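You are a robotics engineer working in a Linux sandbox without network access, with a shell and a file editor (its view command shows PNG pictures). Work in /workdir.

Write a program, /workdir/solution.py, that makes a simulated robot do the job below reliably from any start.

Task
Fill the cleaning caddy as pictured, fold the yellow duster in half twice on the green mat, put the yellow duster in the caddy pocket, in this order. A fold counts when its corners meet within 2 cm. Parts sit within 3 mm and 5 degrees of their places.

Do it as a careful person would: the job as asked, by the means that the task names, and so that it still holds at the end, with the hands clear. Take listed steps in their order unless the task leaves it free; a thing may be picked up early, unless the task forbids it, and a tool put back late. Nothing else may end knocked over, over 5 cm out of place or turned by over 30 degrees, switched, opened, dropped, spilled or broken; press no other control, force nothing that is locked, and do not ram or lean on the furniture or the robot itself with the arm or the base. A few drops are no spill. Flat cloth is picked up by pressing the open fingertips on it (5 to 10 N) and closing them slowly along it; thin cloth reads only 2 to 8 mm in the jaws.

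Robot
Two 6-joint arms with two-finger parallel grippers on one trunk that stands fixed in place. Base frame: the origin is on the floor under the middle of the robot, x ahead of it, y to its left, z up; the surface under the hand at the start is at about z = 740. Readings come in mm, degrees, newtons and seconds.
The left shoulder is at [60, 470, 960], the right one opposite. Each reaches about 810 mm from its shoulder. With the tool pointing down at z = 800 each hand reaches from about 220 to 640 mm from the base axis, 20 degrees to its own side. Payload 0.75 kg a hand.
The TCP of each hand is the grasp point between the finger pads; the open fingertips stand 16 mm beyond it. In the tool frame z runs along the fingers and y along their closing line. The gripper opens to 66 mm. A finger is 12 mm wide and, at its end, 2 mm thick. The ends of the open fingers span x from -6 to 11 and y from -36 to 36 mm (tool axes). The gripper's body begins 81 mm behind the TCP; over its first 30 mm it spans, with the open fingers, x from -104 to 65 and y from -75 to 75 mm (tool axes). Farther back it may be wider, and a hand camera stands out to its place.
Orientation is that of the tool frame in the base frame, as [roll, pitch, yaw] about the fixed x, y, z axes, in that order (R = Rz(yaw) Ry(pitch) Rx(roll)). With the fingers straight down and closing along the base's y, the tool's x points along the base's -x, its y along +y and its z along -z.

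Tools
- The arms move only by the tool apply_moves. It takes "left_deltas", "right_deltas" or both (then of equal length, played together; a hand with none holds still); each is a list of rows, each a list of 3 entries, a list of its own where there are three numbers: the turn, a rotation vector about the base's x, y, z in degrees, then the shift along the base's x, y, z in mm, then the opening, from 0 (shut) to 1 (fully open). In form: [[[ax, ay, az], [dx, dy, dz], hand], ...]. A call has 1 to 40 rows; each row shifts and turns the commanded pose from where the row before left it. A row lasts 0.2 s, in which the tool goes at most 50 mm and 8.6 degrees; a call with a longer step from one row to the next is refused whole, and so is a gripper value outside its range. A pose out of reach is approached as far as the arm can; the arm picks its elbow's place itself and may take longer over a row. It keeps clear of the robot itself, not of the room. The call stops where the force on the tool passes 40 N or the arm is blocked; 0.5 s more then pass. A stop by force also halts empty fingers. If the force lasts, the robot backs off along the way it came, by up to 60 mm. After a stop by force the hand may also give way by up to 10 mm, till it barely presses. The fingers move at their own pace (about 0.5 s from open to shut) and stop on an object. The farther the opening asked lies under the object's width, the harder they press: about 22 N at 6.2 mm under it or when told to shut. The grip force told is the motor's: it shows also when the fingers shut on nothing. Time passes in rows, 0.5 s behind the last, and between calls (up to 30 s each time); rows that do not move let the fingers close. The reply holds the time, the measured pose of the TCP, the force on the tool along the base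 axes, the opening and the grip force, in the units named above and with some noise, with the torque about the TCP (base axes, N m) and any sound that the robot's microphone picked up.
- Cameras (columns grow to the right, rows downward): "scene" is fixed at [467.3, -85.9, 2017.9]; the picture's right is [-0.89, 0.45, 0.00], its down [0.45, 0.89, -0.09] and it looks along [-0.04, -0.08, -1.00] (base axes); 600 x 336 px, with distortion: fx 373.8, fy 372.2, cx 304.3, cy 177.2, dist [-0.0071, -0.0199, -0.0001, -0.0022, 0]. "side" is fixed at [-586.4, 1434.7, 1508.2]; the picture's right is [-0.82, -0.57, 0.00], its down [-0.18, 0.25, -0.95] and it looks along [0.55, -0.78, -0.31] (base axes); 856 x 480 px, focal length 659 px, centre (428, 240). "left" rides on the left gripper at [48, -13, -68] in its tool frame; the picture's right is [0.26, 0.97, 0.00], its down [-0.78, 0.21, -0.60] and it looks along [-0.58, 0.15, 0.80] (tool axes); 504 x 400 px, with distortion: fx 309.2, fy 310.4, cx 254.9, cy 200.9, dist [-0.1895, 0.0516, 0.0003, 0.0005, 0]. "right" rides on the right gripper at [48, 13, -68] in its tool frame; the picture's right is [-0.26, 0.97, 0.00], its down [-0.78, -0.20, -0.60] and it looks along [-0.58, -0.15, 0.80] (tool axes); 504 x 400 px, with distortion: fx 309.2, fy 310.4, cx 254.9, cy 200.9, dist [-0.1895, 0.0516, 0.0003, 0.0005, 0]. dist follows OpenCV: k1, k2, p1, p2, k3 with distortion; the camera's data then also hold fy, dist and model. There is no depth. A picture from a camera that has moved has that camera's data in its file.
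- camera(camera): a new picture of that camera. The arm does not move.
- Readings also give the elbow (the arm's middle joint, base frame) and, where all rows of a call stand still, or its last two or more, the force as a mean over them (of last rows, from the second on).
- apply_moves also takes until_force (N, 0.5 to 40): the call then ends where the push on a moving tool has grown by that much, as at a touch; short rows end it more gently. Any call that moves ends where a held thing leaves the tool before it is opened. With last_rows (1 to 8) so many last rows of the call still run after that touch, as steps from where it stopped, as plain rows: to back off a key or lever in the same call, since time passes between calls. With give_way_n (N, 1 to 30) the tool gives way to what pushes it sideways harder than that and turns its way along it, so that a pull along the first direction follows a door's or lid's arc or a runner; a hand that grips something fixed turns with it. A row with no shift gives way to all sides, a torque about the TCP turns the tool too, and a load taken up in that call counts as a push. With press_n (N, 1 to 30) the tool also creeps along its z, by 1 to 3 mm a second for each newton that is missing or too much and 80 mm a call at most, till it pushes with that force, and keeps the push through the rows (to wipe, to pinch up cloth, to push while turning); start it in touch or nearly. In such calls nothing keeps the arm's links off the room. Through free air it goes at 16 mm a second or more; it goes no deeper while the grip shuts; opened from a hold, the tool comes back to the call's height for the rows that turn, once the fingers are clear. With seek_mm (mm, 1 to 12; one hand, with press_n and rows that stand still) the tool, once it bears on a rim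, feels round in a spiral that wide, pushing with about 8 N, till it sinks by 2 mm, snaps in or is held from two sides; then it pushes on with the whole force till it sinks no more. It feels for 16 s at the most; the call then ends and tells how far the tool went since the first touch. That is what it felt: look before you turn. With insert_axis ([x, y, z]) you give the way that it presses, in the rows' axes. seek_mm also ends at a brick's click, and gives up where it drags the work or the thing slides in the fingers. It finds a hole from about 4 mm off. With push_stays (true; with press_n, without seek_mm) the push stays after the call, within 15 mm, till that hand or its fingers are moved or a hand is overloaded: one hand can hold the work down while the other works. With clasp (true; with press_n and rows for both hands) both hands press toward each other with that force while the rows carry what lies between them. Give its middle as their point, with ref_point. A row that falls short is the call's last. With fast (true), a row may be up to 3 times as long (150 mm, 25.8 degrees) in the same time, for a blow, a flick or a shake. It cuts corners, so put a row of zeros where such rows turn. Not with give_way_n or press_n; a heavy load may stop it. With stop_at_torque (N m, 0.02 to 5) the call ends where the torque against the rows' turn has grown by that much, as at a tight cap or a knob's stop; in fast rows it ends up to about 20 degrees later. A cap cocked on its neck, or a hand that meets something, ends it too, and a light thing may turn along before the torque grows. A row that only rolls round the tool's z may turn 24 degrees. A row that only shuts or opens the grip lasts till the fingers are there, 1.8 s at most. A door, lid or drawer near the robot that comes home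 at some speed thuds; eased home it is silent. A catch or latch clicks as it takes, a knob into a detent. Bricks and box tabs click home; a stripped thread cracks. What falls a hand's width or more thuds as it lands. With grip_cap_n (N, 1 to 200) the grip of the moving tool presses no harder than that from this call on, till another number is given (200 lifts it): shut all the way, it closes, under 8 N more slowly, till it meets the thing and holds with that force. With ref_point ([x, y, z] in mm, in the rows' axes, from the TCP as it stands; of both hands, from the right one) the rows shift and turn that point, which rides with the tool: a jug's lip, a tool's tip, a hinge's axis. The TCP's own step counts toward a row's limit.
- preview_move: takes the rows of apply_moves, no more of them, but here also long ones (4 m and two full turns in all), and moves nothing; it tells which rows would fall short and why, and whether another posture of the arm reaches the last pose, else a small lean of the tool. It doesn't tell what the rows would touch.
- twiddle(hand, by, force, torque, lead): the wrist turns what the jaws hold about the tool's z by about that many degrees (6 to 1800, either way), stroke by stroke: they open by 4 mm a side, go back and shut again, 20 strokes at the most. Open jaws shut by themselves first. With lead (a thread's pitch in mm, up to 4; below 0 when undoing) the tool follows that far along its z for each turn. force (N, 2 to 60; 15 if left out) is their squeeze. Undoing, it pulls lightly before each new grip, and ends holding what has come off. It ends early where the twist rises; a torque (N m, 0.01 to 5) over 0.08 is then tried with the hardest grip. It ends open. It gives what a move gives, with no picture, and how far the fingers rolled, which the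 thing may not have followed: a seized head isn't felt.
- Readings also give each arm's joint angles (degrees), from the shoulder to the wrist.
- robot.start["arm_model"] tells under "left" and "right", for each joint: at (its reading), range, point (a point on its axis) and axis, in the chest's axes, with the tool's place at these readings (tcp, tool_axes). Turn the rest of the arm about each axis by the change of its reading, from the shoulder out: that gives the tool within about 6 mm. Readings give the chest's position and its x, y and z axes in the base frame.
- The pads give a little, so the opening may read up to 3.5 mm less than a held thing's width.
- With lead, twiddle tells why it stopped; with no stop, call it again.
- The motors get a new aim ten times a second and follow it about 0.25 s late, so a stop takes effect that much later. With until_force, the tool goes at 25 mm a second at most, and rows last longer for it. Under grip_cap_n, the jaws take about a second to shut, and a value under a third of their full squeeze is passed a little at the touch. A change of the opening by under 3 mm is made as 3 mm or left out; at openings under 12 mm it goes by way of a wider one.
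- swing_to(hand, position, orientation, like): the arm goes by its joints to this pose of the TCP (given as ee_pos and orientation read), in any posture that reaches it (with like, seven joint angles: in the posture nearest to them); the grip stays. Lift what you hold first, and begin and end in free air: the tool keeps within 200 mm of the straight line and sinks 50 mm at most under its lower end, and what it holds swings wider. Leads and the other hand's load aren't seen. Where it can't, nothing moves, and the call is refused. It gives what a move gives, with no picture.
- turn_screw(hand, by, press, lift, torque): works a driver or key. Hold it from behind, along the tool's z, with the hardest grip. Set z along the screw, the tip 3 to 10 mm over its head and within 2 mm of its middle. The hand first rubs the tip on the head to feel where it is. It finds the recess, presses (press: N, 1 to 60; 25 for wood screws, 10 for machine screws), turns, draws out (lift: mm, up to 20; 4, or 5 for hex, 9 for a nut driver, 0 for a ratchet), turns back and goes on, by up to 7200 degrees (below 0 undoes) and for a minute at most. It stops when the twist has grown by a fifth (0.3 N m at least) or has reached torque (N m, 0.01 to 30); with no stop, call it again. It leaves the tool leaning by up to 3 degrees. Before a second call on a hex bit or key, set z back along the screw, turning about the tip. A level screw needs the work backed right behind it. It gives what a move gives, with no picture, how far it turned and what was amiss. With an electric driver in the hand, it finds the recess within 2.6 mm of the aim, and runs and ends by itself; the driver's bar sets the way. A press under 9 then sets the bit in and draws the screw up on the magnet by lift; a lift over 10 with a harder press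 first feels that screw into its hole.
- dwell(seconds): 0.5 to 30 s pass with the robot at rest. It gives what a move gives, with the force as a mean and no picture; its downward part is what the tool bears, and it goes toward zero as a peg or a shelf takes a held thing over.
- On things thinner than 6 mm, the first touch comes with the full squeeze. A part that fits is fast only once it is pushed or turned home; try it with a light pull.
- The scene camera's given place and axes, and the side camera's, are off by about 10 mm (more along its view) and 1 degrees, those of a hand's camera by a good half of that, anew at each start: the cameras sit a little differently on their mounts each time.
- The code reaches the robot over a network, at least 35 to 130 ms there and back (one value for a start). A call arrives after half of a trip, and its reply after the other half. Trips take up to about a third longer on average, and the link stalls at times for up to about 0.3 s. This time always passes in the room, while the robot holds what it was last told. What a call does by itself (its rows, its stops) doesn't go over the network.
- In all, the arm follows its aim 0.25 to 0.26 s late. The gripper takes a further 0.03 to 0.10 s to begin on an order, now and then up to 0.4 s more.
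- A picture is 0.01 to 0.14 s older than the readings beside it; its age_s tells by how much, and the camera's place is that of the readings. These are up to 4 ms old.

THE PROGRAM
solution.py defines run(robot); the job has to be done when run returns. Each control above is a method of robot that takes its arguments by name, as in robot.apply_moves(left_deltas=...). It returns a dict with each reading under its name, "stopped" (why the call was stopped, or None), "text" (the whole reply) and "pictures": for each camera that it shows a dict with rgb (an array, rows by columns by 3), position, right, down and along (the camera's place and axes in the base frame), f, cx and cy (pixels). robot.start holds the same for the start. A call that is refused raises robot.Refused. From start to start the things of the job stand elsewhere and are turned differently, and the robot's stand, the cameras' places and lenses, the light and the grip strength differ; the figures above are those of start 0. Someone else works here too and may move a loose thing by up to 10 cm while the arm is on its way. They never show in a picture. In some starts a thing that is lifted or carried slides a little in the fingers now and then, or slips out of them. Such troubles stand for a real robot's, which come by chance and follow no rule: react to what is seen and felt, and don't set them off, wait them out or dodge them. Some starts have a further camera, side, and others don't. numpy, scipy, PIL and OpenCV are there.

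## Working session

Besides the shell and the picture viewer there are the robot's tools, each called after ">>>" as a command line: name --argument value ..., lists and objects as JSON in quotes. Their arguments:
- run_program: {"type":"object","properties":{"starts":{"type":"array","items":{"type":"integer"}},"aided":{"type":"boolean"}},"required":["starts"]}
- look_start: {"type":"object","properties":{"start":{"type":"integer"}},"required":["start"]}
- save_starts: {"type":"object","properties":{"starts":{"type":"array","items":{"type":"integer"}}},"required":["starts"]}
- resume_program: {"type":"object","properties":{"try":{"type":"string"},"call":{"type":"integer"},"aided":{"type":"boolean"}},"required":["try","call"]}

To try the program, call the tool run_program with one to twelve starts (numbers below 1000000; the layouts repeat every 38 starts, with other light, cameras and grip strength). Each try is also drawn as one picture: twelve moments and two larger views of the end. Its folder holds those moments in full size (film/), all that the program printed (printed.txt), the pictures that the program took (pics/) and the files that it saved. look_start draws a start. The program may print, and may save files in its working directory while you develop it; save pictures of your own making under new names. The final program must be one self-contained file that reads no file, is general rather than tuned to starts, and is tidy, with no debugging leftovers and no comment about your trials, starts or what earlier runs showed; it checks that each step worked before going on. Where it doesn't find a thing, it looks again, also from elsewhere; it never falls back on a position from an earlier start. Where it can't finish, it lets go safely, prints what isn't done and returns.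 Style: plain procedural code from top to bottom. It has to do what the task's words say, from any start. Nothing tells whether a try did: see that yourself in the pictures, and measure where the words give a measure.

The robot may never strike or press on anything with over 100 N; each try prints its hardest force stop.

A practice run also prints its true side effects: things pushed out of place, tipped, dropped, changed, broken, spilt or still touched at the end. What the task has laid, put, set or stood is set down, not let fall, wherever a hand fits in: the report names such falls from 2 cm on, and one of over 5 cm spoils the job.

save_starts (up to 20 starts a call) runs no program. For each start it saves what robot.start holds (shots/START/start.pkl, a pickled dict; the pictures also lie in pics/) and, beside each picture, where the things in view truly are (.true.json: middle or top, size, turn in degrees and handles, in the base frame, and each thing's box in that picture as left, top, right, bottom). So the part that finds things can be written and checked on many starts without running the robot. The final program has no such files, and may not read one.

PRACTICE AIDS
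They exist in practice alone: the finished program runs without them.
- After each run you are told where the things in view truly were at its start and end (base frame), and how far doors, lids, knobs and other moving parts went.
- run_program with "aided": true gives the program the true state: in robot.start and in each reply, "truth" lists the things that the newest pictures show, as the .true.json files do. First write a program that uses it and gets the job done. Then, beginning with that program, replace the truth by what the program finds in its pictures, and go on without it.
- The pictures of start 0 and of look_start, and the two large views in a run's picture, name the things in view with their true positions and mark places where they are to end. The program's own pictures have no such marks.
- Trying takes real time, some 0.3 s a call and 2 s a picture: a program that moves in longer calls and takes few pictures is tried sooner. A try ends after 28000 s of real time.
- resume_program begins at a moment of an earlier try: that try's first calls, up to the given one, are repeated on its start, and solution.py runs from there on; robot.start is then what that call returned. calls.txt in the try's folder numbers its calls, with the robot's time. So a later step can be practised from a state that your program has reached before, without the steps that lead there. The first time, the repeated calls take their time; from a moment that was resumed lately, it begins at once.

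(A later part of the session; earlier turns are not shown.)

```bash
cd /workdir && cat src/p9_cloth.py && cat e34.py && cat build.sh
```

```text
# ---------------------------------------------------------------- handling the duster

JOINT_GIVE = np.array([.45, .28, .2, .2, .1, .2])  # degrees for each N m
PRESS, PINCH_GAP, SLACK = 6.5, 41., 4.
DUSTER_HALF = 141.
CFG = {'inset': 15, 'lift': 145, 'slack2': 0, 'leans1': (45, 25), 'leans2': (50, 25), 'bite': 41, 'lat': 2, 'wiggle': None, 'h': 42, 'end': 25,  # DEV
       'drape': ((196, 150, 0, 15), (176, 120, 0, 15), (112, 104, .2, 20), (52, 60, .8, 30), (12, 14, 1, 30), (0, 11, 1, 30))}  # DEV
# The folded duster: how far from its open corner it is held, the opening for that, and how far it then hangs down.
CORNER_BITE, CORNER_GAP, HANGING = 41., 51., 154.


def cloth_in_view(bot):
    """A level grid of points over the table, and at which of them the scene camera sees the duster's yellow."""
    grid, view = ground((150, -750), (900, 400), 1., MAT_TOP + 3), look(bot, 'scene')
    rgb = sample(view['rgb'], project(view, grid))
    red, blue = ratios(rgb)
    yellow = (red > .97) & (blue < .47) & (rgb[..., 0] > 60)
    yellow &= rgb[..., 0] - rgb[..., 2] > .42 * np.percentile(np.r_[rgb[yellow, 0], 0], 70)
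    mask = cv2.morphologyEx(np.uint8(yellow), cv2.MORPH_OPEN, np.ones((3, 3)))
    return grid, cv2.morphologyEx(mask, cv2.MORPH_CLOSE, np.ones((15, 15)))


def corners_of(outline):
    """The near left, near right, far right and far left corners of an outline."""
    angle = wrap(cv2.minAreaRect(np.float32(outline[:, :2]))[2], 90)
    reaches = [outline @ rot_z(angle + diagonal)[:, 0] for diagonal in (135, 225, 315, 45)]
    return np.array([outline[reach > reach.max() - 1.5].mean(0) for reach in reaches])


def see_duster(bot):
    """Note the duster's outline, corners and size, and the directions away from the robot and to the left along its edges."""
    park(bot, HANDS, obstacles(bot))
    grid, mask = cloth_in_view(bot)
    contour = max(cv2.findContours(mask, cv2.RETR_EXTERNAL, cv2.CHAIN_APPROX_NONE)[0], key=cv2.contourArea, default=[])
    if len(contour) < 200:
        raise Trouble('the duster cannot be found')
    outline = grid[contour[:, 0, 1], contour[:, 0, 0]]
    corners = corners_of(outline)
    left = unit(corners[0] - corners[1] + corners[3] - corners[2])
    bot['duster'] = {'mask': mask, 'outline': outline, 'corners': corners, 'left': left, 'away': np.cross(left, UP),
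                     'sides': norm(corners - np.roll(corners, 1, 0)), 'area': cv2.contourArea(contour)}
    say('seen', bot['duster']['sides'].round().astype(int), '%.3f' % (bot['duster']['area'] / 282 ** 2))  # DEV
    return bot['duster']


def fingertip(R):
    """The middle between the fingertips' lowest points, in the tool frame."""
    return np.multiply.outer(2.5 + 6 * np.clip(-4 * R[..., 2, 0], -1, 1), [1, 0, 0]) + [0, 0, 16]


def pose_at(station):
    """The tool's pose at a station: the fingertips' point, the heading along which they close, the lean that way, tilt and roll."""
    towards, lean, tilt, roll = station.T[3:]
    R = rot_z(towards) @ rot_y(lean) @ tool_frame(-90, tilt, roll)
    return station[..., :3] - np.einsum('...ij,...j', R, fingertip(R)), R


def courses(hand, ways, upright):
    """Costs and stations, cheapest first, of taking a hand through these (point, heading, lean, leeway).

    Each course has one roll and one tilt; so many first stations stay upright."""
    holds = np.array([(tilt, roll) for roll in (0, 180) for tilt in range(-54, 55, 3)])
    total, stations, rolls = np.abs(holds[:, 0]) / 10, [], []
    for k, (point, towards, lean, leeway) in enumerate(ways):
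        changes = np.arange(-leeway, leeway + 1, 5)
        options = np.array([[(*point, towards, lean + change, tilt * (k >= upright), roll) for change in changes]
                            for tilt, roll in holds])
        q = inverse(hand, *pose_at(options.reshape(-1, 7))).reshape(len(holds), -1, 6)
        room = np.minimum(q - JOINT_LOW, JOINT_HIGH - q).min(-1)
        costs = np.abs(changes) / 15 + 20 / np.maximum(room, 1) + (q[..., 5] / 120) ** 2 + (q[..., 3] / 70) ** 2
        costs[room < 3] = np.inf
        best = np.arange(len(holds)), costs.argmin(1)
        total += costs[best] / len(ways)
        stations.append(options[best])
        rolls.append(q[best][:, 5])
    total[np.abs(np.diff(rolls, axis=0)).max(0) > 150] = np.inf
    return [(total[i], np.array(stations)[:, i]) for i in np.argsort(total) if total[i] < np.inf]


def room_between(left, right):
    """How far apart the two hands stay at their stations."""
    left, right = ([p + np.concatenate([finger_points(40), BODY[hand]]) @ R.T for p, R in zip(*pose_at(stations))]
                   for hand, stations in zip(HANDS, (left, right)))
    return min(cKDTree(a).query(b)[0].min() for a, b in zip(left, right))


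def plan_stations(bot, ways, gap, upright=0):
    """The cost of taking one or both hands along their ways, clear of things and of each other, and the stations for it."""
    solids, options = obstacles(bot), {hand: courses(hand, ways[hand], upright) for hand in ways}

    @cache
    def tightness(hand, i):
        poses = enumerate(zip(*pose_at(options[hand][i][1])))
        free = min(clearance(hand, p + 12 * UP, R, 15 if k else gap, solids) for k, (p, R) in poses)
        return 10 / free if free > 3 else np.inf

    best = (np.inf, None)
    for choice in sorted(product(*(range(len(found)) for found in options.values())),
                         key=lambda choice: sum(options[hand][i][0] for hand, i in zip(ways, choice))):
        total = sum(options[hand][i][0] for hand, i in zip(ways, choice))
        if total >= best[0]:
            break
        plan = {hand: options[hand][i][1] for hand, i in zip(ways, choice)}
        total += sum(tightness(hand, i) for hand, i in zip(ways, choice))
        if len(plan) == 2 and total < best[0]:
            room = room_between(plan['left'], plan['right'])
            total += max(0, 60 - room) / 15 if room > 25 else np.inf
        if total < best[0]:
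            best = (total, plan)
    return best


def lead(bot, plan, part=slice(None), pace=8.):
    """Lead one or both hands, in step, along a rounded line through a part of their stations; after a stop, go on once."""
    stations = np.stack([plan[hand][part] for hand in plan], 1)
    for _ in range(3):
        cuts = np.stack([.75 * stations[:-1] + .25 * stations[1:], .25 * stations[:-1] + .75 * stations[1:]], 1)
        stations = np.concatenate([stations[:1], *cuts, stations[-1:]])
    lengths = np.r_[0, np.cumsum(norm(np.diff(stations[..., :4], axis=0)).max(1))]
    along = np.r_[steps(int(lengths[-1] / pace) + 1), 1, 1] * lengths[-1]
    paths = {hand: inverse(hand, *pose_at(np.array([np.interp(along, lengths, column) for column in stations[:, i].T]).T))
             for i, hand in enumerate(plan)}
    try:
        follow(bot, paths)
    except Trouble as trouble:
        say('lead stopped', trouble)  # DEV
        if min(bot[hand]['gap'] for hand in plan) < 1:
            raise
        reached = np.argmin(sum(norm(paths[hand] - joints(bot, hand)) for hand in plan))
        follow(bot, {hand: paths[hand][reached:] for hand in plan})


def pressing_aim(bot, hand, p, R, force):
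    """The command with which a hand at this pose bears straight down with a force."""
    q = reading_for(hand, p, R, bot[hand]['errors'])
    heights = [compose(forward(hand, q + step), (fingertip(R), R))[0][2] for step in np.vstack([np.eye(6), np.zeros(6)]) / 100]
    torques = force * np.degrees(heights[6] - np.array(heights[:6])) / 10
    leads = friction_leads(q)
    return q + np.where(np.arange(6) == 1, leads[1], leads.mean(0)) + JOINT_GIVE * torques


def hover(bot, plan, gap):
    """Bring the open fingertips just over their first stations, and check that the duster has stayed in its place."""
    tools = {hand: pose_at(plan[hand][0]) for hand in plan}
    for hand, (p, R) in tools.items():
        travel(bot, hand, raised(hand, p, R, p[2] + 40), obstacles(bot), gap=gap)
    follow(bot, {hand: line(hand, pose(bot, hand), (p + 5 * UP, R), 8) for hand, (p, R) in tools.items()})
    stray = np.sum(cloth_in_view(bot)[1] > cv2.dilate(bot['duster']['mask'], np.ones((13, 13))))
    say('stray', stray)  # DEV
    if stray > 500:
        raise Trouble('the duster is not where it was')


def pinch(bot, plan, openings, drift=np.zeros(7)):
    """Press the fingertips on the cloth at their first stations and close them by steps, while these change by a drift."""
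    for hand in plan:
        p, R = pose_at(plan[hand][0])
        settle(bot, hand, p + 5 * UP, R, 1.5)
    gap, openings = openings[0], np.r_[[openings[0]] * 5, openings, [0] * 4]
    forces = PRESS * np.r_[0, .3, .6, [1] * (len(openings) - 5), .4, 0]
    for _ in range(4):
        aims = {hand: [pressing_aim(bot, hand, *pose_at(plan[hand][0] + drift * (1 - opening / gap)), force)
                       for opening, force in zip(openings, forces)] for hand in plan}
        try:
            play(bot, aims, {hand: openings / FULL_OPENING for hand in plan})
            break
        except Trouble as trouble:
            say('pinch stopped', trouble)  # DEV
            if 'left the tool' not in str(trouble):
                raise
        openings = np.minimum(openings, min(bot[hand]['gap'] for hand in plan))
    say('gaps', *[bot[h]['gap'] for h in plan])  # DEV
    for hand in plan:
        plan[hand][0] += drift


def check_pinch(bot, hand, layers):
    """A pleat of each layer adds to the opening."""
    if not .2 + 1.1 * layers < bot[hand]['gap'] < 12:
        raise Trouble(f'the {hand} hand has not got hold of the duster')


def draping(end, towards, leans):
    """The ways of a hand that trails hanging cloth along a heading and lays it down, till it is over a point."""
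    return [(end - rot_z(towards)[:, 0] * back + up * UP, towards, leans[0] + (leans[1] - leans[0]) * share, leeway)
            for back, up, share, leeway in CFG['drape']]


def release(bot, hands, away):
    follow(bot, {hand: [joints(bot, hand)] * 2 for hand in hands}, {hand: [.25, .4] for hand in hands})
    poses = {hand: pose(bot, hand) for hand in hands}
    follow(bot, {hand: line(hand, (p, R), raised(hand, p + 15 * away, R, p[2] + 70), 8) for hand, (p, R) in poses.items()})


def edge_point(outline, near, inward, inset):
    """The point so far inside an outline, on the line through a point near its edge."""
    beside = outline[np.abs((outline - near) @ np.cross(UP, inward)) < 6]
    return near + inward * (np.min((beside - near) @ inward) + inset)


def plan_halving(bot, points, across, crease, towards, slack, leans):
    """Stations for lifting the duster at two points till it hangs doubled, and laying it down with its crease at a place."""
    middle = (points['left'] + points['right']) / 2
    reins = {hand: at_height(p - middle, 0) - slack / 2 * unit(p - middle) for hand, p in points.items()}
    lifted = middle + CFG['lift'] * UP
    for shift, swing in ((0, 0), (-20, 0), (20, 15), (-20, -15)):
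        laying = draping(crease + [shift, 0, 0], towards + swing, leans)
        turning = [(lifted + (laying[0][0] - lifted) * share, across + (towards + swing - across) * share, 0, 30)
                   for share in (0, .25, .5, .75)]
        ways = {hand: [(p, across, 0, 0)] + [(point + rot_z(ahead - across) @ reins[hand], ahead, *leaning)
                                             for point, ahead, *leaning in turning + laying] for hand, p in points.items()}
        cost, plan = plan_stations(bot, ways, PINCH_GAP)
        if plan:
            say('plan %.1f room %.0f' % (cost, room_between(plan['left'], plan['right'])), *[plan[h][-1, 5:] for h in HANDS], *[plan[h][:, 4].astype(int) for h in HANDS])  # DEV
            return plan
    raise DeadEnd('the duster lies out of the reach of both hands')


def halve(bot, plan, layers):
    pinch(bot, plan, np.linspace(PINCH_GAP, 14, 8))
    for hand in HANDS:
        check_pinch(bot, hand, layers[hand])
    lead(bot, plan, slice(6), 9)
    lead(bot, plan, slice(5, None), 7)
    release(bot, HANDS, rot_z(plan['left'][-1, 3])[:, 0])


def fold_once(bot, duster):
    """Fold the duster so that its far half, whose edge bulges, lies underneath and shows as a lip."""
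    middle, (x, y, _) = at_height(duster['corners'].mean(0), CLOTH_TOP), bot['mat']
    points = {hand: middle - SENSE[hand] * duster['left'] * (DUSTER_HALF - 9) for hand in HANDS}
    crease = np.array([max(430, x - 40), max(-125, np.clip(-80, y - 45, y + 29)), MAT_TOP])
    plan = plan_halving(bot, points, heading(duster['away']), crease, -5, SLACK, CFG['leans1'])
    hover(bot, plan, PINCH_GAP)
    halve(bot, plan, {'left': 1, 'right': 1})
    say('R1', fold_report(bot))  # DEV


def fold_again(bot, duster):
    """Fold the doubled duster: one hand pinches both layers at the lip, the other one the top layer near the crease."""
    away, (x, y, _) = duster['away'], bot['mat']
    lip = at_height(edge_point(duster['outline'], duster['corners'][:2].mean(0), away, 12), MAT_TOP + 2)
    points = {'left': lip, 'right': at_height(edge_point(duster['outline'], lip, -away, 30), MAT_TOP + 4)}
    crease = np.array([max(410, x - 25), np.clip(-100, y - 65, y + 110), MAT_TOP])
    plan = plan_halving(bot, points, heading(duster['left']), crease, 20, CFG['slack2'], CFG['leans2'])
    hover(bot, plan, PINCH_GAP)
    # The top layer's edge shows as a dark line; the fingertips have to come down just short of it.
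    view, strip = look(bot, 'left'), ground((-6, -12), (11, 13), .5, 0)
    green = sample(view['rgb'][..., 1], project(view, lip + strip @ rot_z(heading(away)).T))
    short = strip[green.mean(1).argmin(), 0, 0] - 3
    say('edge', short)  # DEV
    plan['left'][:, :3] -= short * rot_z(plan['left'][:, 3])[..., 1]
    halve(bot, plan, {'left': 2, 'right': 1})


def over_parts(bot, point):
    """A point, raised till the folded duster that hangs from it is clear of the parts."""
    tops = [p + R[:, 2] * height_of(PARTS[name]) for name, (p, R) in bot['parts'].items()]
    return at_height(point, max([point[2]] + [top[2] + HANGING + 25 - norm((top - point)[:2]) for top in tops]))


def plan_pocketing(bot, held, outward, lean):
    """Stations for pinching the folded duster's open corner, carrying it hanging and laying it along the pocket's diagonal."""
    pocket, across, best = bot['caddy'][0] + bot['caddy'][1] @ POCKET, heading(outward), (np.inf, None)
    lifted = held - outward * 90 + (HANGING + 20) * UP
    lifting = [(held + outward * (CFG['bite'] + 10) / 2, across, lean, 0), (held - outward * 25 + 70 * UP, across, 0, 30),
               (lifted, across, 0, 30)]
    for askew in (0, -12, 12):
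        for diagonal in (45, 135, 225, 315):
            towards = heading(bot['caddy'][1][:, 0]) + diagonal + askew
            swing, along = wrap(towards - across), rot_z(towards)[:, 0]
            laying = [(pocket + along * (ahead - (CFG['bite'] - 41) * (ahead > 0)) + (up - (CFG['bite'] - 41) * (ahead < 0)) * UP, across + swing, slant, 35) for ahead, up, slant in
                      ((-102, 209, 0), (-100, 174, 0), (-93, 142, .4 * CFG['end']), (-40, 120, .6 * CFG['end']), (23, max(65, CFG['h'] + 15), .8 * CFG['end']), (50 - CFG['h'] / 3, 7 + CFG['h'], CFG['end']), (60 - CFG['h'] / 3, CFG['h'], CFG['end']))]
            carrying = [(over_parts(bot, lifted + (laying[0][0] - lifted) * share), across + swing * share, 0, 35)
                        for share in (.2, .4, .6, .8)]
            cost, plan = plan_stations(bot, {'right': lifting + carrying + laying}, CORNER_GAP, 2)
            best = min(best, (cost + abs(swing) / 90, plan), key=lambda option: option[0])
        if best[1]:
            return best[1]
    raise DeadEnd('the pocket is out of reach')


def drop_corner(bot, outward):
    """Open the right hand so that its outer finger leaves the pleated corner room to unfold."""
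    p, R = pose(bot, 'right')
    follow(bot, {'right': [inverse('right', p + outward * aside, R) for aside in (15, 25, 25)]}, {'right': [1]})
    move(bot, 'right', *raised('right', p + outward * 25, R, p[2] + 70), 8)


def put_in_pocket(bot, duster):
    """Carry the folded duster by all four corners, so that they stay together."""
    outward = unit(duster['left'] - duster['away'])
    reach = duster['outline'] @ outward
    apex = duster['outline'][reach > reach.max() - 12].mean(0) - CFG['lat'] * np.cross(UP, outward)
    held = at_height(apex + outward * (reach.max() - apex @ outward - CFG['bite']), MAT_TOP + 3)
    plan = plan_pocketing(bot, held, outward, min(5 + 3 * bot['misses'], 14))
    say('plan3', plan['right'][-1, 3:].round())  # DEV
    hover(bot, plan, CFG['bite'] + 10)
    gap, openings = CFG['bite'] + 10, []
    for low, back in CFG['wiggle']:
        openings, gap = np.r_[openings, np.linspace(gap, low, 5), low, back, back], back
    pinch(bot, plan, np.r_[openings, np.linspace(gap, 14, int((gap - 14) / 5) + 1)], np.r_[-outward * (CFG['bite'] + 10) / 2, 0, 7, 0, 0])
    check_pinch(bot, 'right', 2)
    lead(bot, plan, slice(2))
    view = look(bot, 'right')
    under = sample(view['rgb'], project(view, at_height(held, MAT_TOP) + ground((-10, -30), (13, 11), 2., 0) @ rot_z(heading(outward)).T))
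    say('under', is_duster(under).sum(), is_mat(under).sum(), (true_corners(bot)[:, 2] - 742).round() if TRUTH else '')  # DEV
    if is_duster(under).mean() > .15:
        bot['misses'] += 1
        lead(bot, {'right': plan['right'][1::-1] + np.r_[6 * UP, 0, 0, 0, 0]})
        drop_corner(bot, outward)
        raise Trouble("the duster's lowest layer was not caught")
    lead(bot, plan, slice(1, 8), 10)
    lead(bot, plan, slice(7, None), 7)
    drop_corner(bot, unit(at_height(plan['right'][-1] - plan['right'][-2], 0)))
    say('R3', corner_report(bot))  # DEV


def overhang(bot, points):
    """How far the outermost of these points lies beyond the pocket's walls; below 0 if all are inside."""
    p, R = bot['caddy']
    return np.abs((points - p) @ R - POCKET)[..., :2].max() - POCKET_HALF


def free_hands(bot):
    """After a mishap: let go of the duster, and lift the hands."""
    low = [hand for hand in HANDS if norm(pose(bot, hand)[0] - parking_pose(hand)[0]) > 50]
    if low:
        release(bot, low, np.zeros(3))


def advance_duster(bot):
    """Fold the duster or put it away, going by how large it looks; tells if it lies folded in the pocket."""
    duster = see_duster(bot)
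    layers = 4 * DUSTER_HALF ** 2 / duster['area']
    say('R', corner_report(bot), 'overhang %.0f' % overhang(bot, duster['outline']))  # DEV
    if overhang(bot, duster['outline'].mean(0)) < 0:
        if layers < 2.7 or overhang(bot, duster['outline']) > 10:
            raise DeadEnd('the duster does not lie neatly in the pocket')
        return True
    TAG[0] = 'yellow duster %d' % (1 if layers < 1.4 else 2 if layers < 2.7 else 3)  # DEV
    (fold_once if layers < 1.4 else fold_again if layers < 2.7 else put_in_pocket)(bot, duster)
    return False


# ---------------------------------------------------------------- the job

def rest(bot):
    """Leave both hands empty and parked."""
    empty_hands(bot)
    park(bot, HANDS, obstacles(bot) + unexplored(bot))
    return True


def run(robot):
    bot = wake(robot)
    BOT.append(bot)  # DEV
    if not persist(lambda: get_bearings(bot), lambda: None, 3):
        print('Not done: the caddy is not filled, and the duster is neither folded nor put away.')
        return
    fill_caddy(bot)
    missing = [name for name in PARTS if name not in bot['filled']]
    if missing:
        print(f'Not done: the caddy lacks the {", the ".join(missing)}; the duster is neither folded nor put away.')
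    elif persist(lambda: advance_duster(bot), lambda: free_hands(bot), 10):
        print('Done: the caddy is filled, and the duster lies folded in its pocket.')
    else:
        print('Not done: the duster does not lie folded in the pocket.')
    persist(lambda: rest(bot), lambda: None, 3)


def experiment(bot):
    LIMIT[0] = 400
    k = STARTS.index(START) % 4
    W = [(32, 45), (25, 37)]
    CFG['bite'], CFG['wiggle'], CFG['end'], CFG['h'] = [(45, W, 25, 42), (45, W, -35, 42), (45, [], -35, 25), (52, [(38, 52), (29, 43)], 25, 42)][k]
    quick_bearings(bot)
    say('cfg', k)
    persist(lambda: advance_duster(bot), lambda: free_hands(bot), 4)


STARTS = [168, 155, 162, 154, 170, 175, 0, 1, 7, 19, 22, 9]
#!/bin/bash
# build.sh eN.py : experiment build;  build.sh : final build
cd /workdir
if [ -n "$1" ]; then cat src/p*.py src/x_log.py "$@" > solution.py; else cat src/p*.py > solution.py; fi
python3 -m py_compile solution.py && wc -l solution.py
```

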